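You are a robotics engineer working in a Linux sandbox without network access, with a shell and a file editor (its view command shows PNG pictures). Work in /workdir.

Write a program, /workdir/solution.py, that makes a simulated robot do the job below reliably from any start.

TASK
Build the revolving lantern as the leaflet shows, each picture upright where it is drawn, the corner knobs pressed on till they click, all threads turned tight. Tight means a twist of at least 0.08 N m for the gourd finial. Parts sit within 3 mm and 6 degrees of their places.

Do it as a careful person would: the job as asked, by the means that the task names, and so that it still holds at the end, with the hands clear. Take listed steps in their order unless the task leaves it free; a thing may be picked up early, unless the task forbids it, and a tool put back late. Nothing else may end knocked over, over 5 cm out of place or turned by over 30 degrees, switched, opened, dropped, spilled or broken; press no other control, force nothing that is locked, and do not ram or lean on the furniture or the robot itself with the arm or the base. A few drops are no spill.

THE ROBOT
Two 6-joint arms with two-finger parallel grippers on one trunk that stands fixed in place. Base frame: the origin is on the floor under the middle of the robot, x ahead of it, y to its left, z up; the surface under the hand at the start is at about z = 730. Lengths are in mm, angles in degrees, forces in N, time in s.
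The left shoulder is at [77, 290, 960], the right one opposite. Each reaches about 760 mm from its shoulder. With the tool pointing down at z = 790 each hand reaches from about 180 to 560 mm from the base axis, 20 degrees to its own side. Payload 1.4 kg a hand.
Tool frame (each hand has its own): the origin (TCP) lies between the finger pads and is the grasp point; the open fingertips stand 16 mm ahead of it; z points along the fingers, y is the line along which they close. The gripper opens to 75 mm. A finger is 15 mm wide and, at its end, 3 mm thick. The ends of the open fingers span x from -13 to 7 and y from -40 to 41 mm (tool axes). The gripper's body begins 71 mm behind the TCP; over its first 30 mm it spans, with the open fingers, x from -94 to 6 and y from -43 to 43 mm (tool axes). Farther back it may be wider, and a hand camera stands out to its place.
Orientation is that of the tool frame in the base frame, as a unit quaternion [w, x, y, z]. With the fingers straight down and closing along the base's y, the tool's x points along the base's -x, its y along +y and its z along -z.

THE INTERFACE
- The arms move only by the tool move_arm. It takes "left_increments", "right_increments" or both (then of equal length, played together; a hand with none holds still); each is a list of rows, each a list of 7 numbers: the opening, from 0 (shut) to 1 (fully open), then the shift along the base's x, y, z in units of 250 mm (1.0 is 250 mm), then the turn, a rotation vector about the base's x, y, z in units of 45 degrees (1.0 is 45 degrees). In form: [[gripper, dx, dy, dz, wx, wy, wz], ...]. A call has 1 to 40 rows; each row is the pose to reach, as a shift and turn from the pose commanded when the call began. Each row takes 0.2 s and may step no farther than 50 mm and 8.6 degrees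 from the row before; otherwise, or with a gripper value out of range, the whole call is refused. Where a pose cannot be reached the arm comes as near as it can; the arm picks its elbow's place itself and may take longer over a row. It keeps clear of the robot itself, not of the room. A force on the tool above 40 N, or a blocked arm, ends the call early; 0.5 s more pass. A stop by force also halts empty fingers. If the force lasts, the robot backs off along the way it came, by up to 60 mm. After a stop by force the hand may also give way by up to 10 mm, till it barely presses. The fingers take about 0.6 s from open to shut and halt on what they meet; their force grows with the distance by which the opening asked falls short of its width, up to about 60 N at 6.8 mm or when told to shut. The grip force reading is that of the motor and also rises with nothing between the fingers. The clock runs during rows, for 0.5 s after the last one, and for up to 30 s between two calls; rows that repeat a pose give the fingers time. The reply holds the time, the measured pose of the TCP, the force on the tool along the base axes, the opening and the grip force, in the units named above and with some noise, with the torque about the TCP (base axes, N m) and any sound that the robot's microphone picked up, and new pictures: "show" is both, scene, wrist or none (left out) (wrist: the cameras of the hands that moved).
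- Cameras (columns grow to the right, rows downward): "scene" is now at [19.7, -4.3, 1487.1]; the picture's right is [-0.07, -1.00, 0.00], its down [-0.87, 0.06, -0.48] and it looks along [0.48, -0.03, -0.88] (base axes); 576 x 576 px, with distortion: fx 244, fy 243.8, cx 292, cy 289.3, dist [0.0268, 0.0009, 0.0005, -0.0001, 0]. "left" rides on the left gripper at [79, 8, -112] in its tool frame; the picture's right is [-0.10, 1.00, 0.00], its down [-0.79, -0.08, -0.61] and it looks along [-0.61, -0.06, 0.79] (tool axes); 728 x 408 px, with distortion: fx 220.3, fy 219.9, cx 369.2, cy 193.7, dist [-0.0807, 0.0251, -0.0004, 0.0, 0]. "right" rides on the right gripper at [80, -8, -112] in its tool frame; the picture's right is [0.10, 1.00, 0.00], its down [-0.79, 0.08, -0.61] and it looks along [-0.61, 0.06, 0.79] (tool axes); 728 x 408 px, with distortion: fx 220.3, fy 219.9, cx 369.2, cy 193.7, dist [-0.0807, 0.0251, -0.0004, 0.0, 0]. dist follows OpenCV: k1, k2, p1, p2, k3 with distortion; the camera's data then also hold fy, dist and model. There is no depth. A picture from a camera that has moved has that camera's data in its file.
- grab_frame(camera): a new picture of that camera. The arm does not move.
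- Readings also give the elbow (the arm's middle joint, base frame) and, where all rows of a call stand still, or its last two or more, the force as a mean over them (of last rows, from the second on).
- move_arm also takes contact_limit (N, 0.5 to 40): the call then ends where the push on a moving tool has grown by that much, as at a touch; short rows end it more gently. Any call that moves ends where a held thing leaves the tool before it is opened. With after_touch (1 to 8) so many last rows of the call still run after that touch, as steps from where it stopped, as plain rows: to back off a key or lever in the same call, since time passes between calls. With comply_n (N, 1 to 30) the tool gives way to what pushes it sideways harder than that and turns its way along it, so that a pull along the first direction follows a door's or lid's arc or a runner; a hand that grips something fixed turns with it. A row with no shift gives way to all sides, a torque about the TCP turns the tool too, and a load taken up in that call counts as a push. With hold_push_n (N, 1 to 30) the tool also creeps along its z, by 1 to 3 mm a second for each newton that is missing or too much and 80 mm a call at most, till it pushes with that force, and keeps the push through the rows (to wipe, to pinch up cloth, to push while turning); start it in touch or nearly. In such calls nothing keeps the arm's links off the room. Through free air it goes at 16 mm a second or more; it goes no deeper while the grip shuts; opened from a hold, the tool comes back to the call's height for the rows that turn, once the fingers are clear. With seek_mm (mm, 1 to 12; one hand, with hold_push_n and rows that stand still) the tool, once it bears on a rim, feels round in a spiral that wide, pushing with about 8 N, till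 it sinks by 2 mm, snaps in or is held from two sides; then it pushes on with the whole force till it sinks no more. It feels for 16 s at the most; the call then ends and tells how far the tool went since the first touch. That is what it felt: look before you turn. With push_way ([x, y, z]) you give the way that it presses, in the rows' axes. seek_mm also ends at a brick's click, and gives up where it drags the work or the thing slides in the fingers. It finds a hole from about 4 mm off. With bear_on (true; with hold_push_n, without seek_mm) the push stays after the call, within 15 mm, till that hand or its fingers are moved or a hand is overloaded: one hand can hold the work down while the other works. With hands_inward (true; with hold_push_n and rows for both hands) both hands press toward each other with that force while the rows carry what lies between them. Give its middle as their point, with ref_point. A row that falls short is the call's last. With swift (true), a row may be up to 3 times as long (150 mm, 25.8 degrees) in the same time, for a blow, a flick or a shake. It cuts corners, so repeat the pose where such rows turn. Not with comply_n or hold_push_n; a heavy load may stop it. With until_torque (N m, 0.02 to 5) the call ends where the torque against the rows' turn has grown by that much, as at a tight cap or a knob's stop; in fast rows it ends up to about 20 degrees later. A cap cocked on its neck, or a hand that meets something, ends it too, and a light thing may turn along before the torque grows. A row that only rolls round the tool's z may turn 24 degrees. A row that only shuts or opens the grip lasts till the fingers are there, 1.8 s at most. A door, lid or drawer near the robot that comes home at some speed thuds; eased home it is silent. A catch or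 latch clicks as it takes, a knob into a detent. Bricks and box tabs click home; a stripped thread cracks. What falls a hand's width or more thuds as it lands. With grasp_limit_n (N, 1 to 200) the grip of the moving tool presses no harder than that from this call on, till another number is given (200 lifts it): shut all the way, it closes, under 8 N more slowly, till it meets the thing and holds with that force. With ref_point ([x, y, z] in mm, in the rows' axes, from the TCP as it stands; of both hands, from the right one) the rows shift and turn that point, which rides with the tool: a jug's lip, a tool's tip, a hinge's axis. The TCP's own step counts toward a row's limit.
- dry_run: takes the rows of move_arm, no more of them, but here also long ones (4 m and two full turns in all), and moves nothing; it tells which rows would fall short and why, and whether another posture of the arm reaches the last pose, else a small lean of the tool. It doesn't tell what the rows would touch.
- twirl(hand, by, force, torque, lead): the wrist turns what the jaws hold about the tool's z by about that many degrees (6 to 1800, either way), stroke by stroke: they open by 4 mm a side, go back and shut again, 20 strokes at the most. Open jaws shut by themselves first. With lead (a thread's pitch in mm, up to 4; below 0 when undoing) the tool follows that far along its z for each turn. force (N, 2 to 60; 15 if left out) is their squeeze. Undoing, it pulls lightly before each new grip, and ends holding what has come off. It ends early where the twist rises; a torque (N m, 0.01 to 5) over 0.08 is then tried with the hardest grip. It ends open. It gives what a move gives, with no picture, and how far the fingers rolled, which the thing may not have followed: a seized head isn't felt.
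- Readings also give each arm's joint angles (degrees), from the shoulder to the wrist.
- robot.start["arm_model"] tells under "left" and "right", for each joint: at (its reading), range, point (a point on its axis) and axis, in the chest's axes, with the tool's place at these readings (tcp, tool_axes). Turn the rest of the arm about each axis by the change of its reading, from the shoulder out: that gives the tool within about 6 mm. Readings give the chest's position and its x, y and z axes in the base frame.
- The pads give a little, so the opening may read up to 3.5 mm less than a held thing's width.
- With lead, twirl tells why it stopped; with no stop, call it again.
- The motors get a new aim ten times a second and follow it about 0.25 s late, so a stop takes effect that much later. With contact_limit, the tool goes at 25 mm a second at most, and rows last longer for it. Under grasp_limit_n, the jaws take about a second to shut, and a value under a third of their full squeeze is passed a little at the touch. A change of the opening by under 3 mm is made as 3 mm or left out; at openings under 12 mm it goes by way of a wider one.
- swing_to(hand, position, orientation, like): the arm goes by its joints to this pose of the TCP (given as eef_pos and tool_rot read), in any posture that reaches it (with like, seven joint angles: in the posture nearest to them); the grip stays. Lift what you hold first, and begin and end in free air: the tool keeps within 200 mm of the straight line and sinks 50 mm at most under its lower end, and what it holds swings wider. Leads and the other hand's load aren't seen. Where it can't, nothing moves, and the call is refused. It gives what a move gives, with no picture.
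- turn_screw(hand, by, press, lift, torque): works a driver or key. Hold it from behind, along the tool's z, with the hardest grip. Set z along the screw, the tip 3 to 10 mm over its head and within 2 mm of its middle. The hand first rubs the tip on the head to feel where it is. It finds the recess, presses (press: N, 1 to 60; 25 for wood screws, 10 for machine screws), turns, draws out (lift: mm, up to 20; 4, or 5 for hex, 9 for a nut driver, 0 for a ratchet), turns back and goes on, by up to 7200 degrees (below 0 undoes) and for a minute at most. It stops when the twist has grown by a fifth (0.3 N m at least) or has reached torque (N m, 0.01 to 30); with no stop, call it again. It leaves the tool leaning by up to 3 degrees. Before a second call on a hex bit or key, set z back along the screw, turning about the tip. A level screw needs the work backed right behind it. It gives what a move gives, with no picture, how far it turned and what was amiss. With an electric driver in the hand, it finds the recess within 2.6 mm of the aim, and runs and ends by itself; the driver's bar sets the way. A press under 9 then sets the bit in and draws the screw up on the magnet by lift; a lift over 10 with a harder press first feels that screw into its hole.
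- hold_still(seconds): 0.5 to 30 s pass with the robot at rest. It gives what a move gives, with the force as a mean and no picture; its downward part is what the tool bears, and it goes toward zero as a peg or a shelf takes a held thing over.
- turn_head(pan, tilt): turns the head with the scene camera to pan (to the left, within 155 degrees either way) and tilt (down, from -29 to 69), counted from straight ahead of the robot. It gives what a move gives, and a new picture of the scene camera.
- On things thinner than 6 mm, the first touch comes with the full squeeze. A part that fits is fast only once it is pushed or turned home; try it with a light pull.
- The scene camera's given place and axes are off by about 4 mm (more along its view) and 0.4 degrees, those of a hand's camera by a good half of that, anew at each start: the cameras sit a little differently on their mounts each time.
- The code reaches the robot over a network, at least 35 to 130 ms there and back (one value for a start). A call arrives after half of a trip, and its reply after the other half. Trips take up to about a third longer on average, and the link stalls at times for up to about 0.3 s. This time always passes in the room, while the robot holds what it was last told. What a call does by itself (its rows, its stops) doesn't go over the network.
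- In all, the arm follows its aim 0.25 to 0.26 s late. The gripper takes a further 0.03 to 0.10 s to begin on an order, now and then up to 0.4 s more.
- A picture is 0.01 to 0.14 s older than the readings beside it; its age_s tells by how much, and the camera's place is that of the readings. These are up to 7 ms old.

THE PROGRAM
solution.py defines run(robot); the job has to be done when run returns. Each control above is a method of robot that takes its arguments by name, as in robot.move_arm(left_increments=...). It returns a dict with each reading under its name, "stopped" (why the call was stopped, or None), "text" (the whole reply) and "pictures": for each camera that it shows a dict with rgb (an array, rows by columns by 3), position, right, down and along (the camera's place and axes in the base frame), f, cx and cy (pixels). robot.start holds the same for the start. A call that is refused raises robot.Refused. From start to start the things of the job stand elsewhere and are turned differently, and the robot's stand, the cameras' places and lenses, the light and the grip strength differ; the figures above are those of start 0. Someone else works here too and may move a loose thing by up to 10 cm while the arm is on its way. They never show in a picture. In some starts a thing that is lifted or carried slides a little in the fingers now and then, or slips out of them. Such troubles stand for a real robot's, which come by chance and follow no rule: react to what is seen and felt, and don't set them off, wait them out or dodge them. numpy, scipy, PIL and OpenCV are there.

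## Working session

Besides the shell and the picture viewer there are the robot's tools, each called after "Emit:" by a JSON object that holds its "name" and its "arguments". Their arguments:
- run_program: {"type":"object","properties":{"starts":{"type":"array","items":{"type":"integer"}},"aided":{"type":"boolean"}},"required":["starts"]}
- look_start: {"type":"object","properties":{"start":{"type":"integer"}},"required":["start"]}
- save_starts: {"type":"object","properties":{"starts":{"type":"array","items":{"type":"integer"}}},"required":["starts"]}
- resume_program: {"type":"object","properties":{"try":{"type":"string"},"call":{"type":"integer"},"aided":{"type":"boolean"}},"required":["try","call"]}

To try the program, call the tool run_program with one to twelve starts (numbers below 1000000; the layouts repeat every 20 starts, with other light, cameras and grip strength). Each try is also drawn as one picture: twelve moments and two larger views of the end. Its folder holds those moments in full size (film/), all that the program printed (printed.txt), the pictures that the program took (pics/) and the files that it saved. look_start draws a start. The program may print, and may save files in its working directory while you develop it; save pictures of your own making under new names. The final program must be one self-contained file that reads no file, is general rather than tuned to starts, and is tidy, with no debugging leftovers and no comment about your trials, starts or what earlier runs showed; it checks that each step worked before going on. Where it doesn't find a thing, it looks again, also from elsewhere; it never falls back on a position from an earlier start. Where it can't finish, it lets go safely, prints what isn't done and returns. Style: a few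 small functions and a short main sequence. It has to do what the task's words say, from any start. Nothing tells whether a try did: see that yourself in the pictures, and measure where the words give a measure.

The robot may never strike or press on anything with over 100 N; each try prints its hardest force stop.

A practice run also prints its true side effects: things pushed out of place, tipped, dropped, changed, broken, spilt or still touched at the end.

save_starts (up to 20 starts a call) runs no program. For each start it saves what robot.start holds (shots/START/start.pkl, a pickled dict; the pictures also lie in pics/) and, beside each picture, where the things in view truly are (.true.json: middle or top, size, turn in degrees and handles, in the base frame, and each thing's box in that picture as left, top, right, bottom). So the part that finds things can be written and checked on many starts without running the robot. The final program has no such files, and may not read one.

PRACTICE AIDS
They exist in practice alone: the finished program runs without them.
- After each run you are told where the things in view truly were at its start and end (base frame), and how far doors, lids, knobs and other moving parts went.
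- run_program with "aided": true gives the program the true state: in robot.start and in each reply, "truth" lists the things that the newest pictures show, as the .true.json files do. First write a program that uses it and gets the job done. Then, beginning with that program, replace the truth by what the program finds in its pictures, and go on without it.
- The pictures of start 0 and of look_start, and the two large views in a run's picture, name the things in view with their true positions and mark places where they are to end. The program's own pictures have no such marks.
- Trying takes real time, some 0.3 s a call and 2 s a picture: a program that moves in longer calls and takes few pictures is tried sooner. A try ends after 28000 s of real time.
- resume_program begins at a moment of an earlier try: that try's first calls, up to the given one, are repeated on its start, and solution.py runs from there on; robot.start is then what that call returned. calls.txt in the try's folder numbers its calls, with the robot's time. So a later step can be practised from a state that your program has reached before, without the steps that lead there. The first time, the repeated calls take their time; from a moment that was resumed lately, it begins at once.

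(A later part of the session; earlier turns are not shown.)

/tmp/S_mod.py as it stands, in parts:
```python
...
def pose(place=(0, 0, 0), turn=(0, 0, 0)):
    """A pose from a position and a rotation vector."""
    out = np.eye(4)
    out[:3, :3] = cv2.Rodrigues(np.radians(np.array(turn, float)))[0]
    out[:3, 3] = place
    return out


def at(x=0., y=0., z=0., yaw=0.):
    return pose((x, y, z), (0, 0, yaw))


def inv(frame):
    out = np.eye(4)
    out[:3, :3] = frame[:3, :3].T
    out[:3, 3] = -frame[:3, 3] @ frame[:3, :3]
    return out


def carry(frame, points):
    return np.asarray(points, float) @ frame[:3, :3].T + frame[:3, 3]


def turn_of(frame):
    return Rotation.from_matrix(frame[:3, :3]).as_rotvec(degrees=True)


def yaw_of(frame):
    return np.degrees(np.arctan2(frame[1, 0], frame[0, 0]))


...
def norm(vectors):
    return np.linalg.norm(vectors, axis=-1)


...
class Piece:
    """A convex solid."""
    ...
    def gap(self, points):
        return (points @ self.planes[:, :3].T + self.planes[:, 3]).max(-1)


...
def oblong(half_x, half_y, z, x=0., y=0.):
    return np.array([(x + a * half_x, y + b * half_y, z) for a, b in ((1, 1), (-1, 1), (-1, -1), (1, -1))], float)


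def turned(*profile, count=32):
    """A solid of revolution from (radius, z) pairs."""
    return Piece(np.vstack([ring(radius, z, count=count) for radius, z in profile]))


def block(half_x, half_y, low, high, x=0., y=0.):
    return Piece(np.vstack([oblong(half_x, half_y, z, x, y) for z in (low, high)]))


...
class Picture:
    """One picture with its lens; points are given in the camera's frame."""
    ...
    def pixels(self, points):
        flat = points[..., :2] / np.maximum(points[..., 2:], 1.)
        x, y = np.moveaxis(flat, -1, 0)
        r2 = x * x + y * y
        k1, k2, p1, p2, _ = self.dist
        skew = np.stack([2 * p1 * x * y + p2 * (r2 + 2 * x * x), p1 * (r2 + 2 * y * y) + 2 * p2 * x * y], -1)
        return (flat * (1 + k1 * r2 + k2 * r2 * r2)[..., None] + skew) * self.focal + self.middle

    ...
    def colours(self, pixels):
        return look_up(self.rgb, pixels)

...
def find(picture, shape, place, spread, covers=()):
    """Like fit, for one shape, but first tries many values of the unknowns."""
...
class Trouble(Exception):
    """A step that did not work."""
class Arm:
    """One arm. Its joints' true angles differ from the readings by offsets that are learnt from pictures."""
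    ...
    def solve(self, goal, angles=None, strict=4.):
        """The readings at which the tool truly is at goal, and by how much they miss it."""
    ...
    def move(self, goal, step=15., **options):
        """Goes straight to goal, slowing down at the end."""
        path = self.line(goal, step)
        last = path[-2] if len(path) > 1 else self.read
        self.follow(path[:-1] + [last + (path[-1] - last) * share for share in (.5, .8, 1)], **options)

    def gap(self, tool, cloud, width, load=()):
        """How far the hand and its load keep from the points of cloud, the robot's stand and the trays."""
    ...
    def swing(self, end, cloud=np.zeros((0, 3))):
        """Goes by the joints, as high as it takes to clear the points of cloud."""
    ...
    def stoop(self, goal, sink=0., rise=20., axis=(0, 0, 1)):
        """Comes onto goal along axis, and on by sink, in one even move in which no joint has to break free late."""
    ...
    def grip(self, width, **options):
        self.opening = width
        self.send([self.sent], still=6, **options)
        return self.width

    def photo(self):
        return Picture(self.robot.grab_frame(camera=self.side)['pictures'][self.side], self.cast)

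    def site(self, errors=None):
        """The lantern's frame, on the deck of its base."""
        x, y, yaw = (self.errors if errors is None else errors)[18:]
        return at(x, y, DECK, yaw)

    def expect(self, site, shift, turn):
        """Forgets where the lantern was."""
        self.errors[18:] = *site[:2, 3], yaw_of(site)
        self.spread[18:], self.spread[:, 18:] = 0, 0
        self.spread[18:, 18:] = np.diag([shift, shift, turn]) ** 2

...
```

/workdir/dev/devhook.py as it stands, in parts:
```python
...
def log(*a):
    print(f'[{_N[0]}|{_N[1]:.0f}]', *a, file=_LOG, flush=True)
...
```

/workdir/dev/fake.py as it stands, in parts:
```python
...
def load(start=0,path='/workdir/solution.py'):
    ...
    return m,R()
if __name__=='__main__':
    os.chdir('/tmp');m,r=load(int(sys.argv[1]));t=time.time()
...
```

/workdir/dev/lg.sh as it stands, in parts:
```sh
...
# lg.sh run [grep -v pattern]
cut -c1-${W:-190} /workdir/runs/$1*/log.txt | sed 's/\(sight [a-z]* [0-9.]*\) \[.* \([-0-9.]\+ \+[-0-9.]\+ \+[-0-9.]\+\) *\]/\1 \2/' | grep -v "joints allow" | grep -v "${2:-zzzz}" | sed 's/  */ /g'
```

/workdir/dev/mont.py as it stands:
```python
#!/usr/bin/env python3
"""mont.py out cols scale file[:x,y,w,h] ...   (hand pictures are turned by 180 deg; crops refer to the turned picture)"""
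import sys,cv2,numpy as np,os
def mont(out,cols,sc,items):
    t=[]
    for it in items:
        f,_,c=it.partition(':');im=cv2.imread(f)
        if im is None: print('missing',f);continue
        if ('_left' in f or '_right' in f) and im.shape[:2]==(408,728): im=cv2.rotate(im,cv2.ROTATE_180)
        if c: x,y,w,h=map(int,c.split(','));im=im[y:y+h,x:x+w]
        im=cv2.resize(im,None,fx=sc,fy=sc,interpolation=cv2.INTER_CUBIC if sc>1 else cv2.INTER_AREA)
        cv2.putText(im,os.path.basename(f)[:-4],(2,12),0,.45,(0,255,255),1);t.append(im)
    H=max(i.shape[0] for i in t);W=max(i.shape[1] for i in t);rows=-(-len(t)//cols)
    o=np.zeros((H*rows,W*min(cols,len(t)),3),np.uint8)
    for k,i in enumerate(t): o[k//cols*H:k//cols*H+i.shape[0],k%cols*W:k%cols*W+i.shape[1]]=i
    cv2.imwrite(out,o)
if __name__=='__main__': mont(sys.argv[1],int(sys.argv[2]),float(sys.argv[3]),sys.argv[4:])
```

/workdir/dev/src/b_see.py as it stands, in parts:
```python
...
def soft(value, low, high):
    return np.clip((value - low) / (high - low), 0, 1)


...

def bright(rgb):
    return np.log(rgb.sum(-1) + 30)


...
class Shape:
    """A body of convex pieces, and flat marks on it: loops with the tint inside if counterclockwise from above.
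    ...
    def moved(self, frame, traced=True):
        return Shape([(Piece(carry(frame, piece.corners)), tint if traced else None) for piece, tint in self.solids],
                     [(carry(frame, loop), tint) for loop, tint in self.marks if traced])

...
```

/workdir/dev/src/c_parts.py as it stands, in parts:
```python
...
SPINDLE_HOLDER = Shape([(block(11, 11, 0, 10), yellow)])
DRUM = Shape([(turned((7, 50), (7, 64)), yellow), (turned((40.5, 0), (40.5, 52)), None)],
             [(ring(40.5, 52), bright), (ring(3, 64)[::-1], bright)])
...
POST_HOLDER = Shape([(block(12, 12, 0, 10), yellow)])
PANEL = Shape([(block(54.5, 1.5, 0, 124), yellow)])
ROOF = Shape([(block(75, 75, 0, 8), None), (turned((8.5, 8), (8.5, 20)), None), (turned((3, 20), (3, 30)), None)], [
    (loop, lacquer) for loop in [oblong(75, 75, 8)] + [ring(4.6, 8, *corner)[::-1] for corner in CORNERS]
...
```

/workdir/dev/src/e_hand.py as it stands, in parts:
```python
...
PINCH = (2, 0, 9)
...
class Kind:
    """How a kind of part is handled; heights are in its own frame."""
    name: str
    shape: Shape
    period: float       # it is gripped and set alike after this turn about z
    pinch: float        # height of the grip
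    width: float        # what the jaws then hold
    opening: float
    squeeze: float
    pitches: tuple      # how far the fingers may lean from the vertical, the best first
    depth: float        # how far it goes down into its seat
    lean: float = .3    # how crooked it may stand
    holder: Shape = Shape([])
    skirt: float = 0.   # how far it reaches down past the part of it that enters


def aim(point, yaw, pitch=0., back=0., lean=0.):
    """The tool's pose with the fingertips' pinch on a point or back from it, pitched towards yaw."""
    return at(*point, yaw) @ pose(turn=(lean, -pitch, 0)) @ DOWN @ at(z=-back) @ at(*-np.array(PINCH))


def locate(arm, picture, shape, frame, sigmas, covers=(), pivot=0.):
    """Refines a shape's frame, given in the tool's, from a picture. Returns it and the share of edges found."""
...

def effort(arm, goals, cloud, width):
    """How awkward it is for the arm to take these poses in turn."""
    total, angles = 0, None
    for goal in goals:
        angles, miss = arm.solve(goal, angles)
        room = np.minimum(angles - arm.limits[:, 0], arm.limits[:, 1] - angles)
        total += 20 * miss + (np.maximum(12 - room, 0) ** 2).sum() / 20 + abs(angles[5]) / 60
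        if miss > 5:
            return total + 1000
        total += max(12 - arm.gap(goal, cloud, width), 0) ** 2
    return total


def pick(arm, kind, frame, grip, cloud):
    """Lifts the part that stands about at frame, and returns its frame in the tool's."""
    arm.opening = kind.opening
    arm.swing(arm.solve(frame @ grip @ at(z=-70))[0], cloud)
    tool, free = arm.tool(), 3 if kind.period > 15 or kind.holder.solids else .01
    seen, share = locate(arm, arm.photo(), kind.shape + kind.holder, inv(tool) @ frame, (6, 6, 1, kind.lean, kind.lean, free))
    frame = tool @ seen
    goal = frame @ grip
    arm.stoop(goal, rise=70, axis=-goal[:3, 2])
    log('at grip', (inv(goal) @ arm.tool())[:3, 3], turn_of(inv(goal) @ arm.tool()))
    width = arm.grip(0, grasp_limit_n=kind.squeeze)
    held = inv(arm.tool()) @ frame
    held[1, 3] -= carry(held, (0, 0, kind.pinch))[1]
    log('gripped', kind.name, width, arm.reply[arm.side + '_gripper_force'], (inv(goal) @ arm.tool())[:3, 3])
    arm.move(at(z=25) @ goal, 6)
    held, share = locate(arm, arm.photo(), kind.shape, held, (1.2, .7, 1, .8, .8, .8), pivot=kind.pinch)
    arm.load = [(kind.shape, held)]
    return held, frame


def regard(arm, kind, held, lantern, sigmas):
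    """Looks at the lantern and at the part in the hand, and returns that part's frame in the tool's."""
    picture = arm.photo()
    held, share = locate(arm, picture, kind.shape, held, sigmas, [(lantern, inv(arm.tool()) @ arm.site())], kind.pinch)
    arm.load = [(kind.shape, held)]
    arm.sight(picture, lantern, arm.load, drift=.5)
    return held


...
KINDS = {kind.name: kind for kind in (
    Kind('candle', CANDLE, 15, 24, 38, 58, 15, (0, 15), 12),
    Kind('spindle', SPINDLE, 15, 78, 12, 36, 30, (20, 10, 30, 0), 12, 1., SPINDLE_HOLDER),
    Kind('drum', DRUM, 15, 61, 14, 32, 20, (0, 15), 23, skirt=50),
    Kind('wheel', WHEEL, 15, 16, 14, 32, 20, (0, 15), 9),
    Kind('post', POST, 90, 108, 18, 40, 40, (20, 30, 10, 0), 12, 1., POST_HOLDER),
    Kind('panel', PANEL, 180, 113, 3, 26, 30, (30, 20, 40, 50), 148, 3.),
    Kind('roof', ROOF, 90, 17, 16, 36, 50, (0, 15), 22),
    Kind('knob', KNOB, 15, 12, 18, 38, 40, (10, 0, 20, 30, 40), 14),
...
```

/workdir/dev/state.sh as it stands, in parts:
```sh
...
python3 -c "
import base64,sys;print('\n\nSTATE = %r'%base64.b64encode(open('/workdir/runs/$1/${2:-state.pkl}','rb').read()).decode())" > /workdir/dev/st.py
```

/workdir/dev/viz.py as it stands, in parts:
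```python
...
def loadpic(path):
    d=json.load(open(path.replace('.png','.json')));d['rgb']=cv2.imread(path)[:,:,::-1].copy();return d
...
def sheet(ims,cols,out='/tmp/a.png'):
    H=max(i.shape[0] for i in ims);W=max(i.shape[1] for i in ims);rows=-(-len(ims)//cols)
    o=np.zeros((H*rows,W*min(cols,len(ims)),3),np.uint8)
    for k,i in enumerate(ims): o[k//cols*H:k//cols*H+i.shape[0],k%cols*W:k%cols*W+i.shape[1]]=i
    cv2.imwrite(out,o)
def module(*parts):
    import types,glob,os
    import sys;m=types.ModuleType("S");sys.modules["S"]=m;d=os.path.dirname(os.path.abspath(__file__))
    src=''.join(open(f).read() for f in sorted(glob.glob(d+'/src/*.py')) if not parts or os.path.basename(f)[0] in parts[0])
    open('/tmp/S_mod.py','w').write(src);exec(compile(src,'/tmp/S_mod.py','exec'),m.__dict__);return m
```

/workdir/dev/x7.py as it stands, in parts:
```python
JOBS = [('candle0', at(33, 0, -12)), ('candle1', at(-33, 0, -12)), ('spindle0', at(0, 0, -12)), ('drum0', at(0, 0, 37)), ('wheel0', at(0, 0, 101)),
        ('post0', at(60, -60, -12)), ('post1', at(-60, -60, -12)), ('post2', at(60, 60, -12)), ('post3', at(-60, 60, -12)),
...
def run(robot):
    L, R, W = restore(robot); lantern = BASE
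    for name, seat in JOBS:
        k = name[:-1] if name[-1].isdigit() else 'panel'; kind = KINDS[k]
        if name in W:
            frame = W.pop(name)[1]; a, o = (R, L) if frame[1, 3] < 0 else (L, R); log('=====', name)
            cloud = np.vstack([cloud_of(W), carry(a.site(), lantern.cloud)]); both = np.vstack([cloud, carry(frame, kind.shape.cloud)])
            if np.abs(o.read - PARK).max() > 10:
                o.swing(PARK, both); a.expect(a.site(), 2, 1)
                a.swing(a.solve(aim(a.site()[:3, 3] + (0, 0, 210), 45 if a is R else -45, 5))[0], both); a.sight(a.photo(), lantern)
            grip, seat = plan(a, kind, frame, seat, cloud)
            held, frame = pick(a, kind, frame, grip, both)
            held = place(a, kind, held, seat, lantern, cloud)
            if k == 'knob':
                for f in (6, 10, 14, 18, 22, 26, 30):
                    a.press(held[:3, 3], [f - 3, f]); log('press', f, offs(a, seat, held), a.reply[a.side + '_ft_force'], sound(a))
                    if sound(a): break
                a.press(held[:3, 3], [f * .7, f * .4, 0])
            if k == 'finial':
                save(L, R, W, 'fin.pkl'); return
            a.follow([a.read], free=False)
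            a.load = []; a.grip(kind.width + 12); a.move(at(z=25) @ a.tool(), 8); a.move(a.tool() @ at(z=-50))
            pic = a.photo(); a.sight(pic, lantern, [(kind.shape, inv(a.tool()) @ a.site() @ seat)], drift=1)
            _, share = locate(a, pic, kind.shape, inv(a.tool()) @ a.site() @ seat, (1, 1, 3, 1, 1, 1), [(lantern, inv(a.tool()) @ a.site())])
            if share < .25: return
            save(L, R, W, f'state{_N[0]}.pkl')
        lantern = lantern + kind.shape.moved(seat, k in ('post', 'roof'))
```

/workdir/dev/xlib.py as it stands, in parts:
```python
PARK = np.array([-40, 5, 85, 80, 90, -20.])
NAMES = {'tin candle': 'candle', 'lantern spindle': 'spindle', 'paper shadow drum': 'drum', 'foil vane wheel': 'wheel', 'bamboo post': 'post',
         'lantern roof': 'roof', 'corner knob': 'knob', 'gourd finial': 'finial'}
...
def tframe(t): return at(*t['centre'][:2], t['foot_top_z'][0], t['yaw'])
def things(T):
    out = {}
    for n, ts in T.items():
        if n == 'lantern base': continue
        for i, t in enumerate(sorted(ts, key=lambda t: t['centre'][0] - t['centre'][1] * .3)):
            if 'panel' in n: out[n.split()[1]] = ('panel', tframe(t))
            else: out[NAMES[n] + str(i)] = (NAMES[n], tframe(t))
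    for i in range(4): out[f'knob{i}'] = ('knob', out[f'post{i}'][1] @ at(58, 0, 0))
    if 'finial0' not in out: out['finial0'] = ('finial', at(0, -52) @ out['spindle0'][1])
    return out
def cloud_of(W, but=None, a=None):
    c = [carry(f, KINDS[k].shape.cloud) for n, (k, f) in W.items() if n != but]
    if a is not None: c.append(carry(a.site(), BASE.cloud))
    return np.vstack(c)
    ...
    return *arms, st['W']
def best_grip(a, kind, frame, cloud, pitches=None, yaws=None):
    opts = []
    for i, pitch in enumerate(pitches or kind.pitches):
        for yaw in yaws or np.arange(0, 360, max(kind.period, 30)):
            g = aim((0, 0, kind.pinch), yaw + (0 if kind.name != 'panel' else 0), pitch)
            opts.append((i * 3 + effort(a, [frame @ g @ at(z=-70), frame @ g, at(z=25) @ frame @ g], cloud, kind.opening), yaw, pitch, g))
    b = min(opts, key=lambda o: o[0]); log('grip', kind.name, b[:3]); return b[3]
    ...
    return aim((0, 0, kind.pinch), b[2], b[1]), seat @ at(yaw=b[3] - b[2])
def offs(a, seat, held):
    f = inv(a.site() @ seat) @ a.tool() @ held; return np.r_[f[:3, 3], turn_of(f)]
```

View /tmp/a.png

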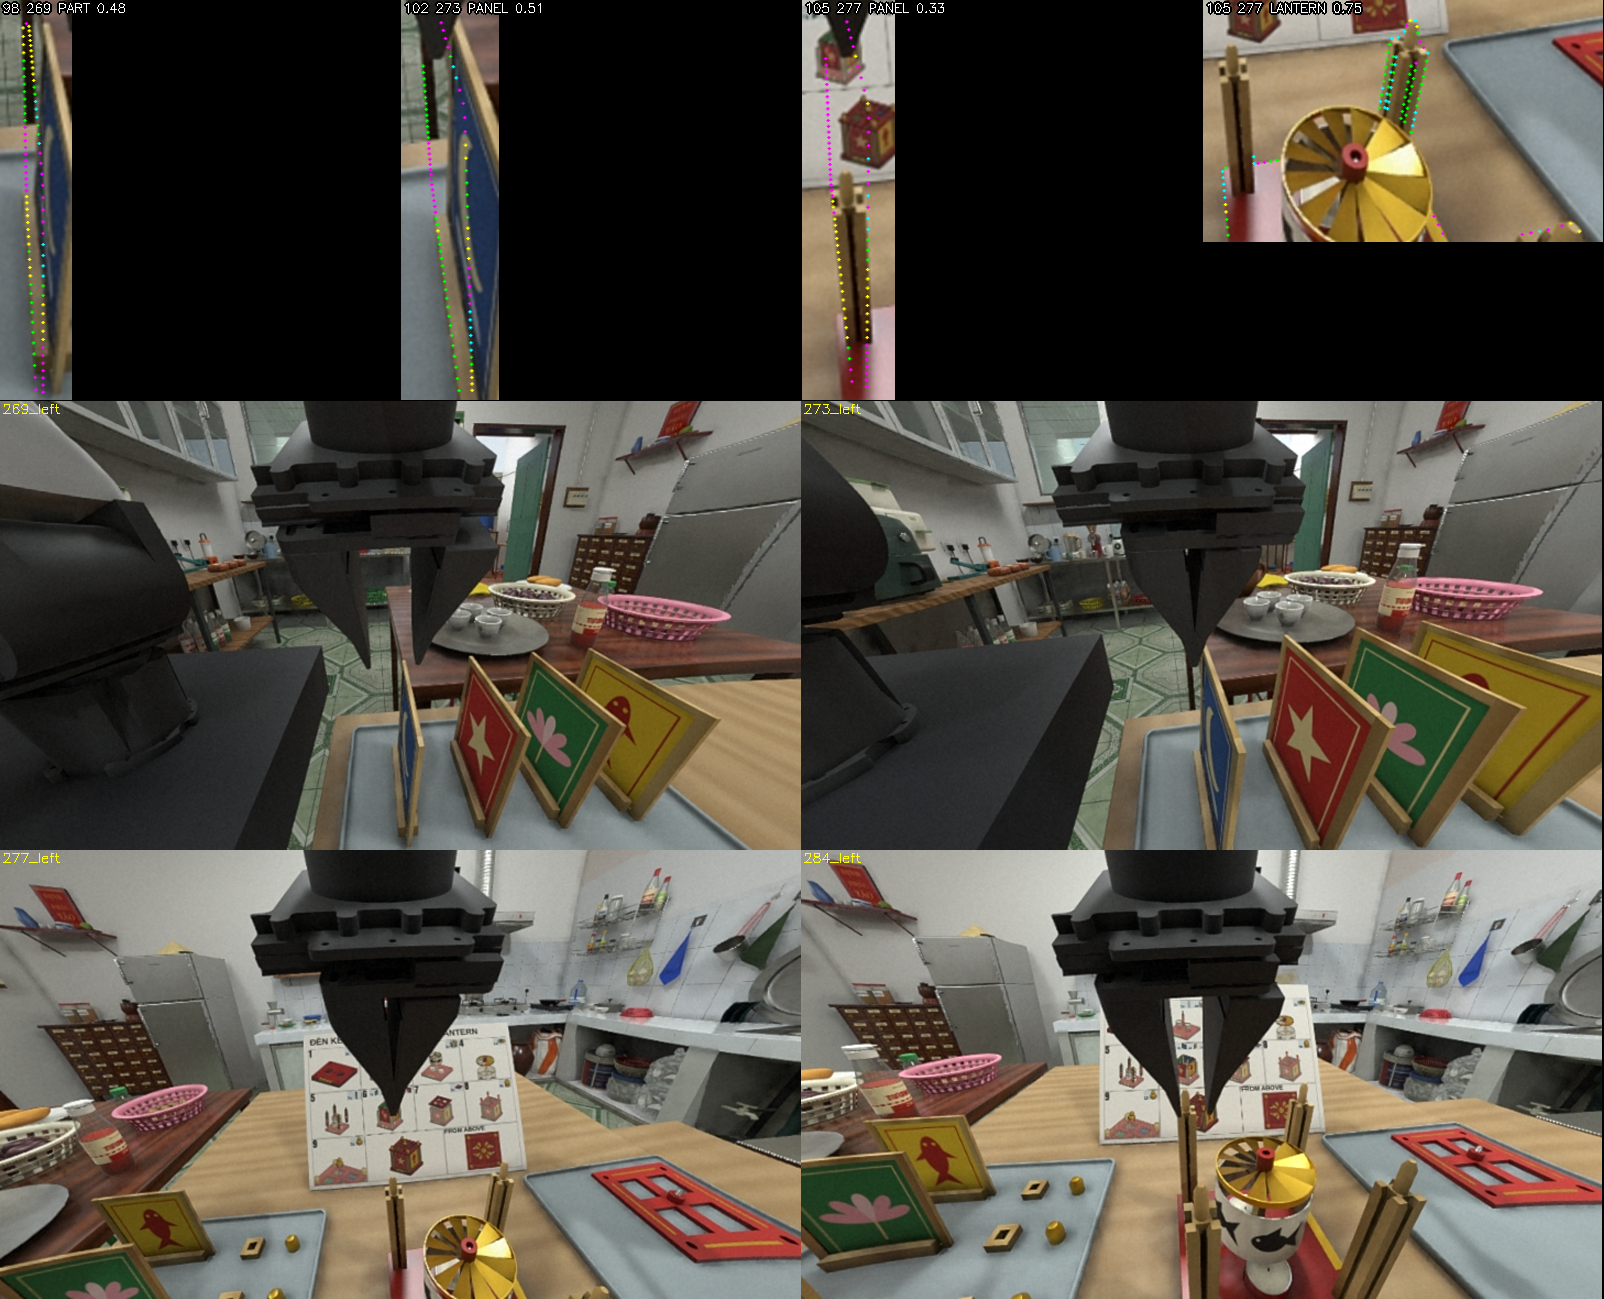

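```bash
cd /workdir/dev; cat > /tmp/p.py <<'E'
import sys;sys.path.insert(0,'/workdir/dev')
import viz,fits,numpy as np,cv2,glob
S=viz.module('abcde')
F=fits.load(S,'011');ims=[]
for f in F[-4:]:
    print(f['call'],f['file'],f['shape'][:10],f['share'])
f=[f for f in F if f['file'].endswith('262_right.png')]
P=S.Picture(viz.loadpic('/workdir/runs/011_start0/pics/262_right.png'))
def rect(P,fr,sc=6):
    U,Z=np.meshgrid(np.arange(-65,65,1/sc),np.arange(134,-10,-1/sc))
    im=(P.colours(P.pixels(S.carry(fr,np.stack([U,0*U,Z],-1))))*1.3)[:,:,::-1].clip(0,255).astype('u1').copy()
    for z in range(-10,134,10): r=int((134-z)*sc);im[min(r,len(im)-1),::6]=(0,255,255);cv2.putText(im,str(z),(0,r),0,.35,(0,255,255))
    for x in range(-60,65,10): im[::6,int((x+65)*sc)]=(0,255,255)
    return im
for path,fr0 in (('011_start0/pics/262_right.png',None),('017_start0/pics/269_left.png',S.at(460,323,736,-91)),('017_start0/pics/284_left.png',S.at(460,323,736,-91))):
    P=S.Picture(viz.loadpic('/workdir/runs/'+path))
    if fr0 is None:
        ff=[x for x in F if x['file'].endswith(path[-13:])]
        if not ff: continue
        fr=ff[0]['post']
        x,c,sh=S.find(P,S.PANEL,lambda x:fr@S.pose(x[:3],x[3:]),np.diag([8,8,8,3,3,3.])**2);print(sh);ims.append(rect(P,fr@S.pose(x[:3],x[3:])))
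viz.sheet(ims,3,'/tmp/b.png')
E
python3 /tmp/p.py; ls ../runs/011_start0/pics/*.png | tail -5;  python3 mont.py /tmp/c.png 2 1.25 $(ls ../runs/011_start0/pics/*.png | tail -4); cat > cat.py <<'E'
import cv2,numpy as np,sys
I=[cv2.imread(p) for p in sys.argv[1:]];w=max(i.shape[1] for i in I);cv2.imwrite('/tmp/a.png',np.vstack([np.pad(i,((0,0),(0,w-i.shape[1]),(0,0))) for i in I]))
E
python3 cat.py /tmp/b.png /tmp/c.png
```

```text
147 /workdir/runs/011_start0/pics/226_left.png KNOB 0.7391304347826086
158 /workdir/runs/011_start0/pics/238_right.png KNOB 0
169 /workdir/runs/011_start0/pics/250_left.png PANEL 0.47368421052631576
180 /workdir/runs/011_start0/pics/262_right.png PANEL 0
0.7159090909090909
../runs/011_start0/pics/234_left.png
../runs/011_start0/pics/238_right.png
../runs/011_start0/pics/250_left.png
../runs/011_start0/pics/258_left.png
../runs/011_start0/pics/262_right.png
```

View /tmp/a.png

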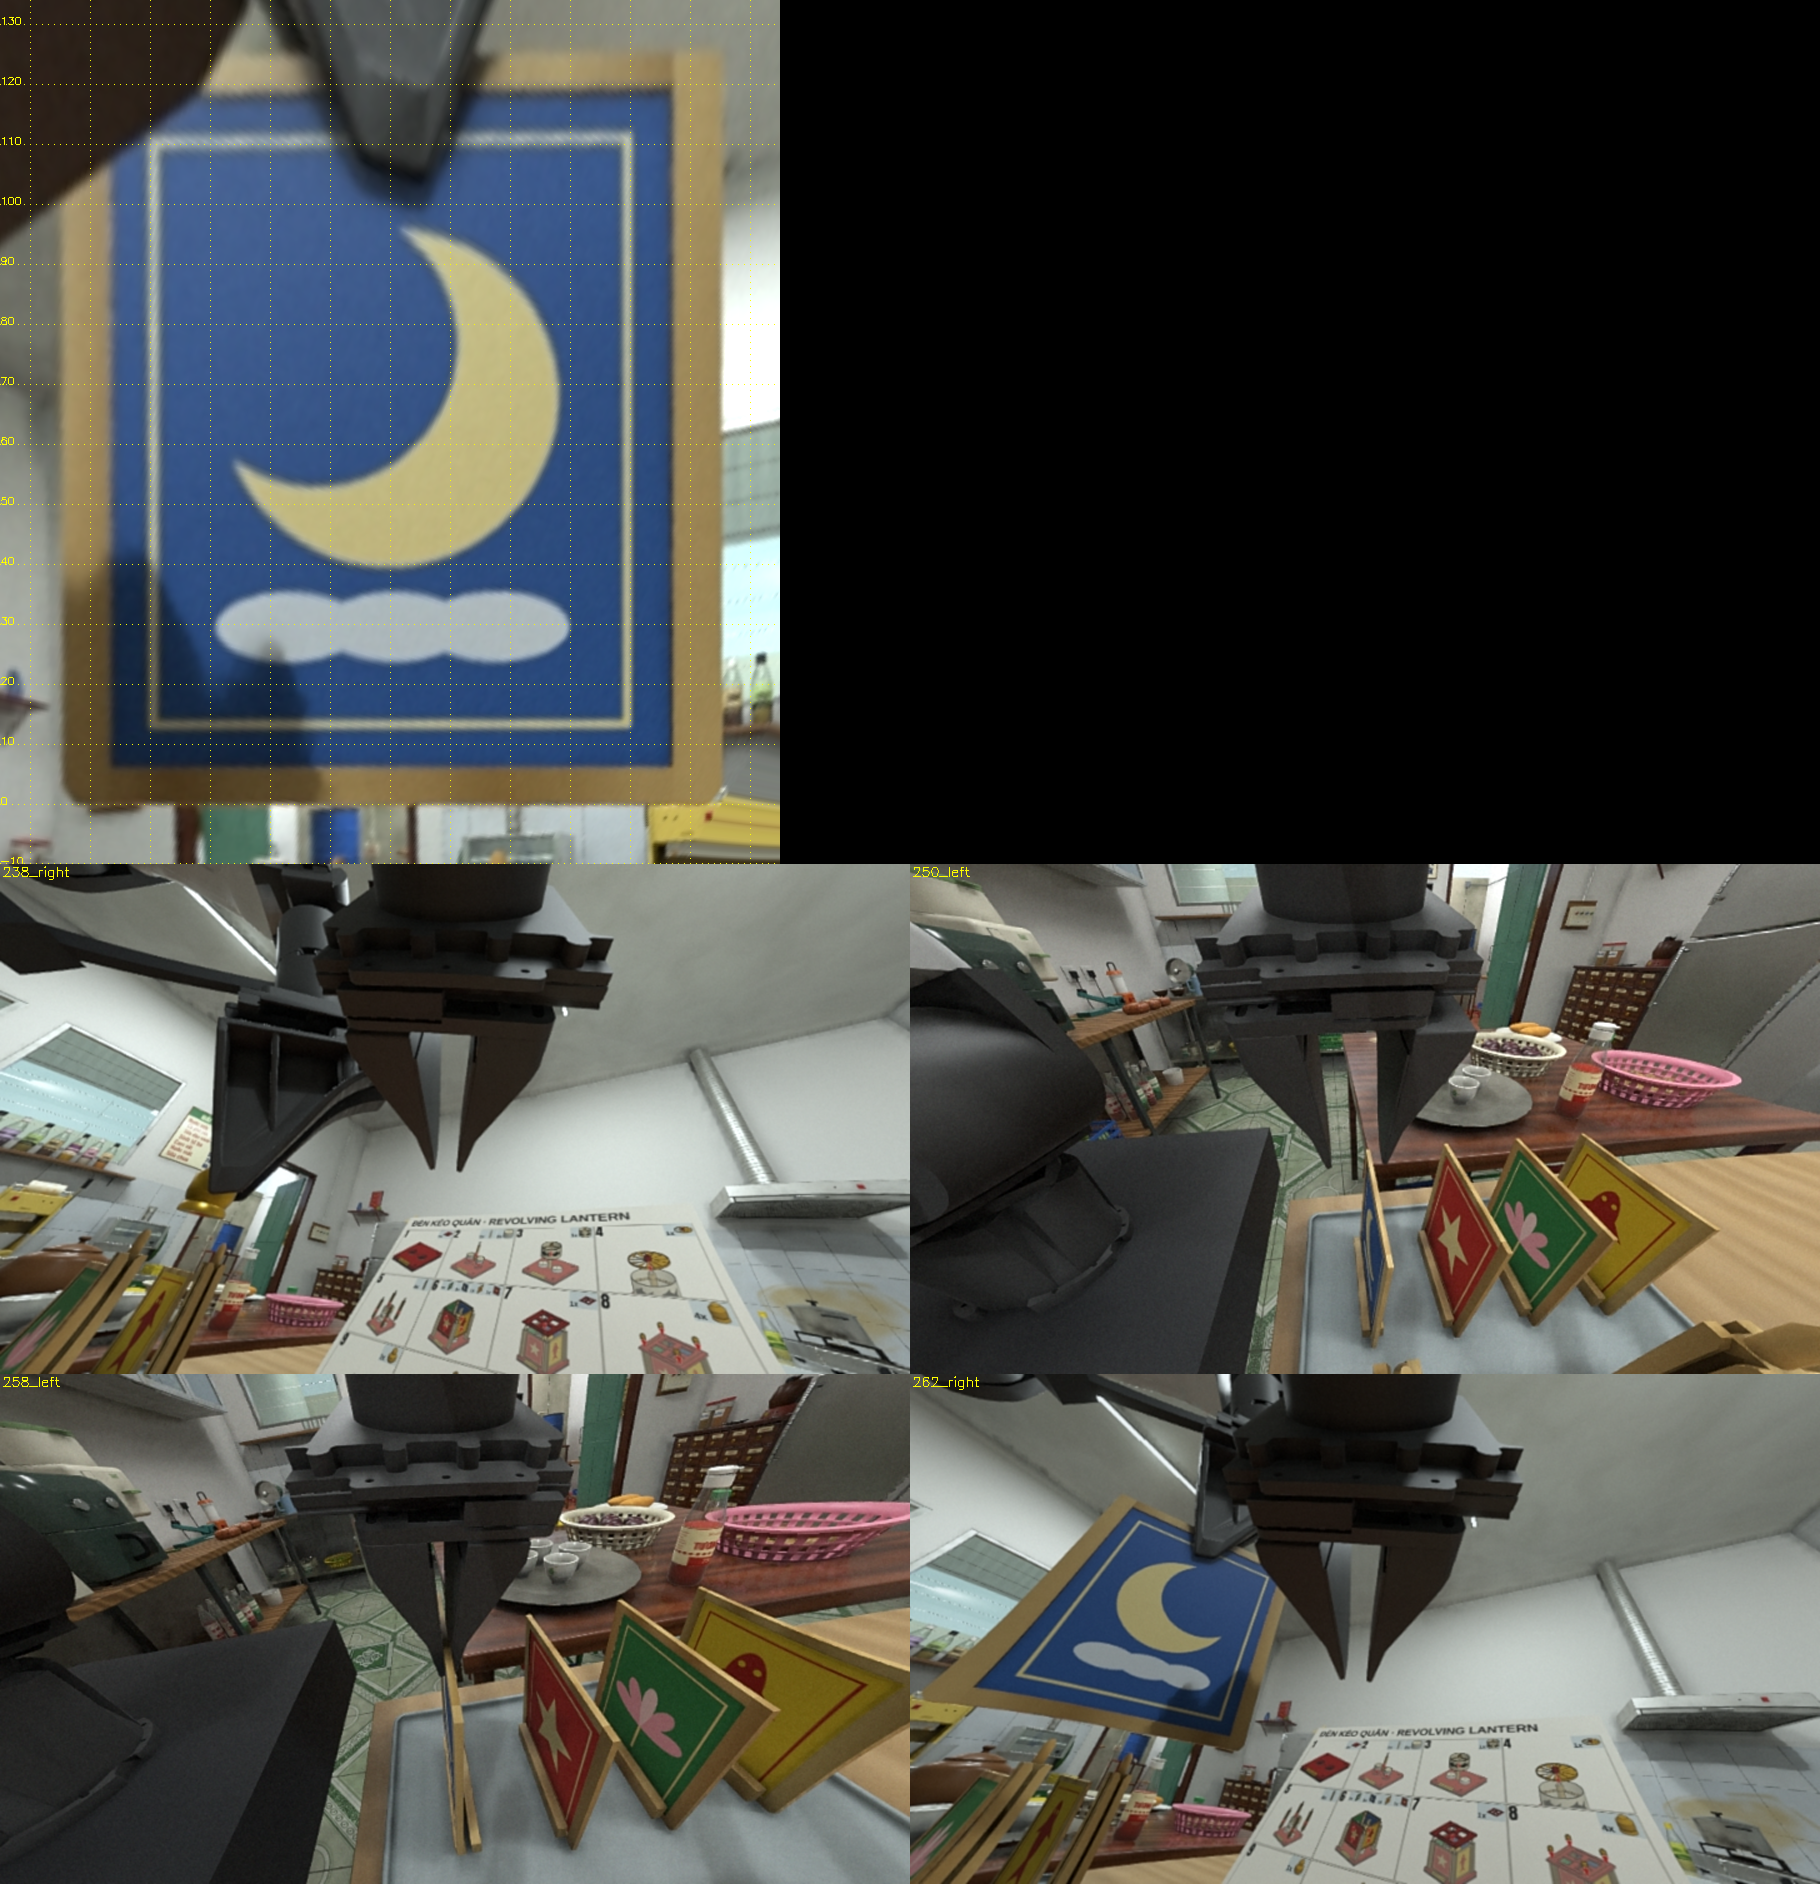

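```bash
cd /workdir/dev; python3 - <<'E'
p='src/b_see.py';s=open(p).read()
s=s.replace("def bright(rgb):","""def green(rgb):
    r, g, b = np.moveaxis(rgb, -1, 0)
    return soft((g - np.maximum(r, b)) / (g + r + 30), -.02, .16)


def blue(rgb):
    r, g, b = np.moveaxis(rgb, -1, 0)
    return soft((b - r) / (b + r + 30), .05, .3)


def bright(rgb):""")
open(p,'w').write(s)
p='src/c_parts.py';s=open(p).read()
s=s.replace("PANEL = Shape([(block(54.5, 1.5, 0, 124), yellow)])\n","""FIELD = ((-46.5, -1.55, 6), (46.5, -1.55, 6), (46.5, -1.55, 118), (-46.5, -1.55, 118))
PANELS = {tint: Shape([(Piece([*oblong(52, 1.5, 0), *block(54.5, 1.5, 4, 124).corners]), yellow)],
                      [(carry(at(yaw=yaw), FIELD), tint) for yaw in (0, 180)]) for tint in (red, gold, blue, green)}
RACK = Shape([(block(43, 6, 0, 10), None)])
""")
s=s.replace("DRUM = Shape([(turned((7, 50), (7, 64)), yellow)","DRUM = Shape([(turned((7, 53), (7, 64)), yellow)")
open(p,'w').write(s)
p='src/e_hand.py';s=open(p).read()
s=s.replace("""    Kind('panel', PANEL, 180, 113, 3, 26, 30, (30, 20, 40, 50), 148, 3.),
""","""    *(Kind(name, PANELS[tint], 180, 113, 3, 28, 30, (20, 30, 40, 10, 50), 148, 3., RACK, aside=60, shifts=(0, -20, -35))
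      for name, tint in (('star', red), ('carp', gold), ('moon', blue), ('lotus', green))),
""")
s=s.replace("23, skirt=50)","23, skirt=53)").replace("20, (0, 15), 9),","20, (0, 15), 12),")
s=s.replace("    skirt: float = 0. ","    aside: float = 0.   # how far from its side it is looked at\n    shifts: tuple = (0,)    # places of the grip along its top\n    skirt: float = 0. ")
a=s.index('def effort(');b=s.index('def regard(')
s=s[:a]+'''def effort(arm, goals, cloud, width):
    """How awkward it is for the arm to take these poses in turn."""
    total, angles = 0, None
    for goal in goals:
        angles, miss = arm.solve(goal, angles)
        room = np.minimum(angles - arm.limits[:, 0], arm.limits[:, 1] - angles)
        total += 20 * miss + (np.maximum(12 - room, 0) ** 2).sum() / 20 + abs(angles[5]) / 60
        if miss > 8:
            return total + 1000
        total += max(12 - arm.gap(goal, cloud, width), 0) ** 2
    return total


def plan(arm, kind, frame, seat, cloud):
    """The easiest way to grip a part and to set it: its effort, the grip, the turned seat and the side to look from."""
    plans, yaws = [], np.arange(0, 360, max(kind.period, 30))
    for rank, pitch in enumerate(kind.pitches):
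        for shift in kind.shifts:
            grips = [at(yaw=yaw) @ aim((shift, 0, kind.pinch), 0, pitch) for yaw in yaws]
            takes = [(effort(arm, [frame @ grip @ at(0, aside, -70), frame @ grip, at(z=25) @ frame @ grip], cloud, kind.opening),
                      index, aside) for index, grip in enumerate(grips) for aside in {kind.aside, -kind.aside}]
            sets = [effort(arm, [arm.site() @ at(z=rise) @ seat @ grip for rise in (kind.depth + kind.skirt + 26, 0)],
                           cloud, kind.width + 12) for grip in grips]
            cost, index, aside = min(takes)
            plans.append((cost + min(sets) + 3 * rank + abs(shift) / 5, grips[index],
                          seat @ at(yaw=yaws[np.argmin(sets)] - yaws[index]), aside, (cost, min(sets), pitch, shift, yaws[index] + yaw_of(frame), yaws[np.argmin(sets)] + yaw_of(arm.site() @ seat))))
    best = min(plans, key=lambda option: option[0])
    log('plan', kind.name, np.array(best[4]).round())
    return best[:4]


def pick(arm, kind, frame, grip, aside, cloud, covers):
    """Lifts the part that stands about at frame, and returns its frame in the tool's."""
    arm.opening = kind.opening
    arm.swing(arm.solve(frame @ grip @ at(0, aside, -70))[0], cloud)
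    tool, free = arm.tool(), 3 if kind.period > 15 or kind.holder.solids else .01
    seen, share = locate(arm, arm.photo(), kind.shape + kind.holder, inv(tool) @ frame,
                         (6, 6, 1, kind.lean, min(kind.lean, 1) if kind.period < 180 else .2, free), [(shape, inv(tool) @ place) for shape, place in covers])
    frame = tool @ seen
    goal = frame @ grip
    arm.stoop(goal, rise=70, axis=-goal[:3, 2])
    log('at grip', (inv(goal) @ arm.tool())[:3, 3], turn_of(inv(goal) @ arm.tool()))
    width = arm.grip(0, grasp_limit_n=kind.squeeze)
    held = inv(arm.tool()) @ frame
    if kind.period > 15:
        held = at(*PINCH) @ pose(turn=turn_of(inv(held @ grip)) * (1, 0, 1)) @ at(*-np.array(PINCH)) @ held
    held[1, 3] -= carry(held, carry(grip, PINCH))[1]
    log('gripped', kind.name, width, arm.reply[arm.side + '_gripper_force'], (inv(goal) @ arm.tool())[:3, 3])
    if abs(width - kind.width + .7) > 2:
        raise Trouble('missed')
    arm.move(at(z=25) @ goal, 6)
    held, share = locate(arm, arm.photo(), kind.shape, held, (1, .7, 1, .6, .6, .6), pivot=kind.pinch)
    arm.load = [(kind.shape, held)]
    return held, frame


'''+s[b:]
open(p,'w').write(s)
p='xlib.py';s=open(p).read()
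s=s.replace("out[n.split()[1]] = ('panel', tframe(t))","out[n.split()[1]] = (n.split()[1], tframe(t))")
s=s.replace("c = [carry(f, KINDS[k].shape.cloud) for n, (k, f) in W.items() if n != but]","c = [np.zeros((0, 3))] + [carry(f, KINDS[n if k == 'panel' else k].shape.cloud) for n, (k, f) in W.items() if n != but]")
s=s[:s.index('def best_grip')]+s[s.index('def offs'):]
open(p,'w').write(s)
p='x7.py';s=open(p).read()
s=s.replace("else 'panel'; kind","else name; kind").replace("at(0, 0, 37)","at(0, 0, 34)").replace("at(0, 0, 101)","at(0, 0, 98)")
s=s.replace("grip, seat = plan(a, kind, frame, seat, cloud)","cost, grip, seat, aside = plan(a, kind, frame, seat, cloud)")
s=s.replace("pick(a, kind, frame, grip, both)","pick(a, kind, frame, grip, aside, both, [(KINDS[n if kk == 'panel' else kk].shape, f) for n, (kk, f) in W.items() if norm(f[:3, 3] - frame[:3, 3]) < 160])")
s=s.replace("k in ('post', 'roof'))","k in ('post', 'roof') or kind.aside > 0)")
open(p,'w').write(s)
E
cat > reach.py <<'E'
import sys,fake,numpy as np,json,pickle,time
from multiprocessing import Pool
def layout(S,start):
    T={}
    for t in json.load(open(f'/workdir/shots/{start}/pics/000_scene.true.json'))['things']: T.setdefault(t['name'],[]).append(t)
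    for cam in ('left','right'):
        for t in json.load(open(f'/workdir/shots/{start}/pics/000_{cam}.true.json'))['things']:
            if all(np.linalg.norm(np.subtract(t['centre'],u['centre']))>3 for u in T.get(t['name'],[])): T.setdefault(t['name'],[]).append(t)
    if 'lantern spindle' not in T:
        c=min(T['tin candle'],key=lambda t:t['centre'][1]);T['lantern spindle']=[dict(c,centre=[c['centre'][0],c['centre'][1]-65,797])]
    return S.things(T),T['lantern base'][0]
def one(arg):
    start,turn=arg
    S,r=fake.load(start);W,B=layout(S,start);L,R=S.Arm(r,'left'),S.Arm(r,'right');out=[]
    x=max(W['candle0'][1][0,3]-5,340);y=float(np.clip(-55,W['candle0'][1][1,3]+135,W['knob0'][1][1,3]-110))
    for a in (L,R): a.expect(S.at(x,y,754,turn),1,1)
    lantern=S.BASE
    for name,seat in S.JOBS:
        k=name[:-1] if name[-1].isdigit() else name;kind=S.KINDS[k];frame=W.pop(name)[1];a=R if frame[1,3]<0 else L
        if k in('post','knob'): seat=S.at(yaw=-turn)@seat
        if turn==0 or kind.aside:
            cloud=np.vstack([S.cloud_of(W),S.carry(a.site(),lantern.cloud)]);c=S.plan(a,kind,frame,seat,cloud)[0]
            if c>30: out.append(name+S.LOG[-1].split(kind.name)[1].replace('.','').replace('  ',' ').replace('  ',' '))
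        lantern=lantern+kind.shape.moved(seat,False)
    return f'{start} {turn} ({x:.0f},{y:.0f}) '+' '.join(out)
if __name__=='__main__':
    with Pool(2) as p:
        for l in p.imap(one,[(s,t) for s in eval(sys.argv[1]) for t in eval(sys.argv[2])]): print(l,flush=True)
E
./build.sh '[a-e]' "st.py xlib.py x7.py" 1500; export OMP_NUM_THREADS=1 OPENBLAS_NUM_THREADS=1; time python3 reach.py "range(20)" "[0]"
```

```text
0 0 (340,-55) candle0 [ 4 50 0 0 90 30] candle1 [ 5 50 0 0 90 30] star [ 16 1629 40 -20 89 0] carp [ 7 19 40 0 89 270] knob0 [ 4 40 40 0 -91 300] knob1 [ 2 42 40 0 -61 240] knob2 [ 0 56 0 0 -31 210] knob3 [ 1 44 10 0 -31 330]
1 0 (340,-55) candle0 [ 4 50 0 0 90 30] candle1 [ 5 50 0 0 90 30] star [ 15 1966 40 0 88 0] carp [ 11 19 40 0 88 270] knob0 [ 4 40 40 0 -92 300] knob1 [ 2 42 40 0 -62 240] knob2 [ 0 56 0 0 -32 210] knob3 [ 1 44 10 0 -32 330]
2 0 (340,-55) candle0 [ 0 50 0 0 0 30] candle1 [ 2 50 0 0 30 30] star [1234 140 50 0 -89 0] carp [ 6 19 40 0 -89 270] knob0 [ 3 40 40 0 -89 300] knob1 [ 1 42 40 0 -59 240] knob2 [ 0 56 0 0 -29 210] knob3 [ 1 44 10 0 -29 330]
3 0 (355,-55) candle0 [ 0 50 0 0 0 30] candle1 [ 2 50 0 0 30 30] star [1534 34 50 0 89 0] carp [1610 38 40 -20 89 270] knob0 [ 2 40 40 0 -61 300] knob1 [ 1 42 40 0 -31 240] knob2 [ 1 60 0 0 -31 210] knob3 [ 4 44 10 0 -1 330]
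4 0 (340,-60) candle0 [ 0 50 0 0 -30 30] candle1 [ 3 50 0 0 30 30] star [ 6 140 50 0 -88 0] knob0 [ 7 40 40 0 -88 300] knob1 [ 3 42 40 0 -88 240] knob2 [ 3 59 40 0 -88 0] knob3 [ 0 44 10 0 -28 330]
5 0 (405,-55) candle0 [ 0 50 0 0 0 30] candle1 [ 2 50 0 0 30 30] drum0 [3639 32 0 0 210 300] post0 [ 1 3827 0 0 -1 180] star [1420 37 50 0 89 0] carp [3264 28 50 0 89 270] knob0 [ 0 40 40 0 -31 300] knob1 [ 1 42 40 0 -31 240] knob2 [ 1 59 40 0 -31 0] knob3 [ 1 45 30 0 -1 330]
6 0 (340,-55) candle0 [680 50 0 0 60 30] candle1 [124 71 15 0 240 90] star [ 151 1629 40 -20 -88 0] carp [ 7 19 40 0 -88 270] knob0 [331 40 40 0 242 300] knob1 [ 3 42 40 0 -88 240] knob2 [ 2 56 0 0 2 210] knob3 [ 0 44 10 0 -28 330]
7 0 (349,-57) candle0 [ 1 50 0 0 -29 30] candle1 [ 3 50 0 0 31 30] star [ 6 34 50 0 -89 0] carp [ 6 19 40 0 -89 270] knob0 [ 4 40 40 0 -89 300] knob1 [ 3 42 40 0 -89 240] knob2 [ 0 62 10 0 -29 0] knob3 [ 0 45 30 0 -29 330]
8 0 (340,-55) candle0 [781 50 0 0 60 30] candle1 [129 71 15 0 240 90] star [ 69 1632 40 -20 -90 0] carp [ 6 19 40 0 -90 270] knob0 [331 40 40 0 240 300] knob1 [ 3 42 40 0 -90 240] knob2 [ 2 56 0 0 0 210] knob3 [ 2 44 10 0 0 330]
9 0 (349,-55) candle0 [ 1 50 0 0 2 30] candle1 [ 3 50 0 0 32 30] star [ 13 34 50 0 -88 0] carp [ 14 19 40 0 -88 270] knob0 [ 1 40 40 0 -58 300] knob1 [ 0 42 40 0 -28 240] knob2 [ 0 62 10 0 -28 0] knob3 [ 1 45 30 0 -28 330]
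10 0 (340,-55) candle0 [ 1 50 0 0 1 30] candle1 [ 2 50 0 0 31 30] star [ 10 140 50 0 93 0] knob0 [ 4 40 40 0 -87 300] knob1 [ 2 42 40 0 -57 240] knob2 [ 1 56 0 0 -27 210] knob3 [ 1 44 10 0 3 330]
11 0 (340,-55) candle0 [ 0 50 0 0 3 30] candle1 [ 3 50 0 0 33 30] star [ 9 140 50 0 -87 0] knob0 [ 3 40 40 0 -87 300] knob1 [ 1 42 40 0 -57 240] knob2 [ 1 56 0 0 -27 210] knob3 [ 0 44 10 0 -27 330]
12 0 (340,-55) candle0 [ 3 50 0 0 -90 30] candle1 [ 5 50 0 0 60 30] star [ 15 1992 40 0 -89 0] carp [ 12 19 40 0 -89 270] knob0 [ 3 40 40 0 -89 300] knob1 [ 3 42 40 0 -89 240] knob2 [ 0 56 0 0 -29 210] knob3 [ 0 44 10 0 -29 330]
13 0 (405,-55) candle0 [ 1 50 0 0 30 30] candle1 [ 1 50 0 0 30 30] drum0 [3969 23 15 0 -60 0] post0 [ 0 4530 0 0 -2 90] star [ 5 36 50 0 88 0] carp [1463 184 50 -35 88 270] knob0 [ 1 40 40 0 -32 300] knob1 [ 0 42 40 0 -2 240] knob2 [ 0 59 40 0 -2 0] knob3 [ 0 45 30 0 -2 330]
14 0 (340,-55) candle0 [ 4 50 0 0 90 30] candle1 [ 5 50 0 0 90 30] star [ 151 1630 40 -20 -86 0] carp [ 9 19 40 0 -86 270] knob0 [ 3 40 40 0 -86 300] knob1 [ 1 42 40 0 -56 240] knob2 [ 0 56 0 0 -26 210] knob3 [ 0 44 10 0 -26 330]
15 0 (340,-63) candle0 [ 1 50 0 0 -30 30] candle1 [ 3 50 0 0 30 30] star [ 6 140 50 0 -89 0] knob0 [ 5 40 40 0 -89 300] knob1 [ 3 42 40 0 -89 240] knob2 [ 3 59 40 0 -89 0] knob3 [ 1 44 10 0 -29 330]
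16 0 (340,-55) candle0 [ 3 50 0 0 91 30] candle1 [ 4 50 0 0 91 30] star [ 141 1938 40 0 -87 0] carp [ 14 19 40 0 -87 270] knob0 [ 3 40 40 0 -87 300] knob1 [ 2 42 40 0 -57 240] knob2 [ 0 56 0 0 -27 210] knob3 [ 0 44 10 0 -27 330]
17 0 (340,-55) candle0 [ 0 50 0 0 30 30] candle1 [ 1 50 0 0 30 30] star [ 6 140 50 0 91 0] knob0 [ 5 40 40 0 -89 300] knob1 [ 3 42 40 0 -59 240] knob2 [ 1 56 0 0 1 210] knob3 [ 1 44 10 0 1 330]
18 0 (356,-55) candle0 [ 0 50 0 0 0 30] candle1 [ 2 50 0 0 30 30] star [109 34 50 0 89 0] carp [1352 19 40 0 89 270] knob0 [ 2 40 40 0 -61 300] knob1 [ 1 42 40 0 -31 240] knob2 [ 1 59 0 0 -31 210] knob3 [ 1 44 10 0 -1 330]
19 0 (340,-55) candle0 [ 0 50 0 0 0 30] candle1 [ 2 50 0 0 30 30] star [ 20 1632 40 -20 -88 0] carp [ 11 19 40 0 -88 270] knob0 [ 3 40 40 0 -88 300] knob1 [ 2 42 40 0 -58 240] knob2 [ 0 56 0 0 -28 210] knob3 [ 1 44 10 0 -28 330]
real	1m20.082s
user	2m37.924s
sys	0m0.260s
```

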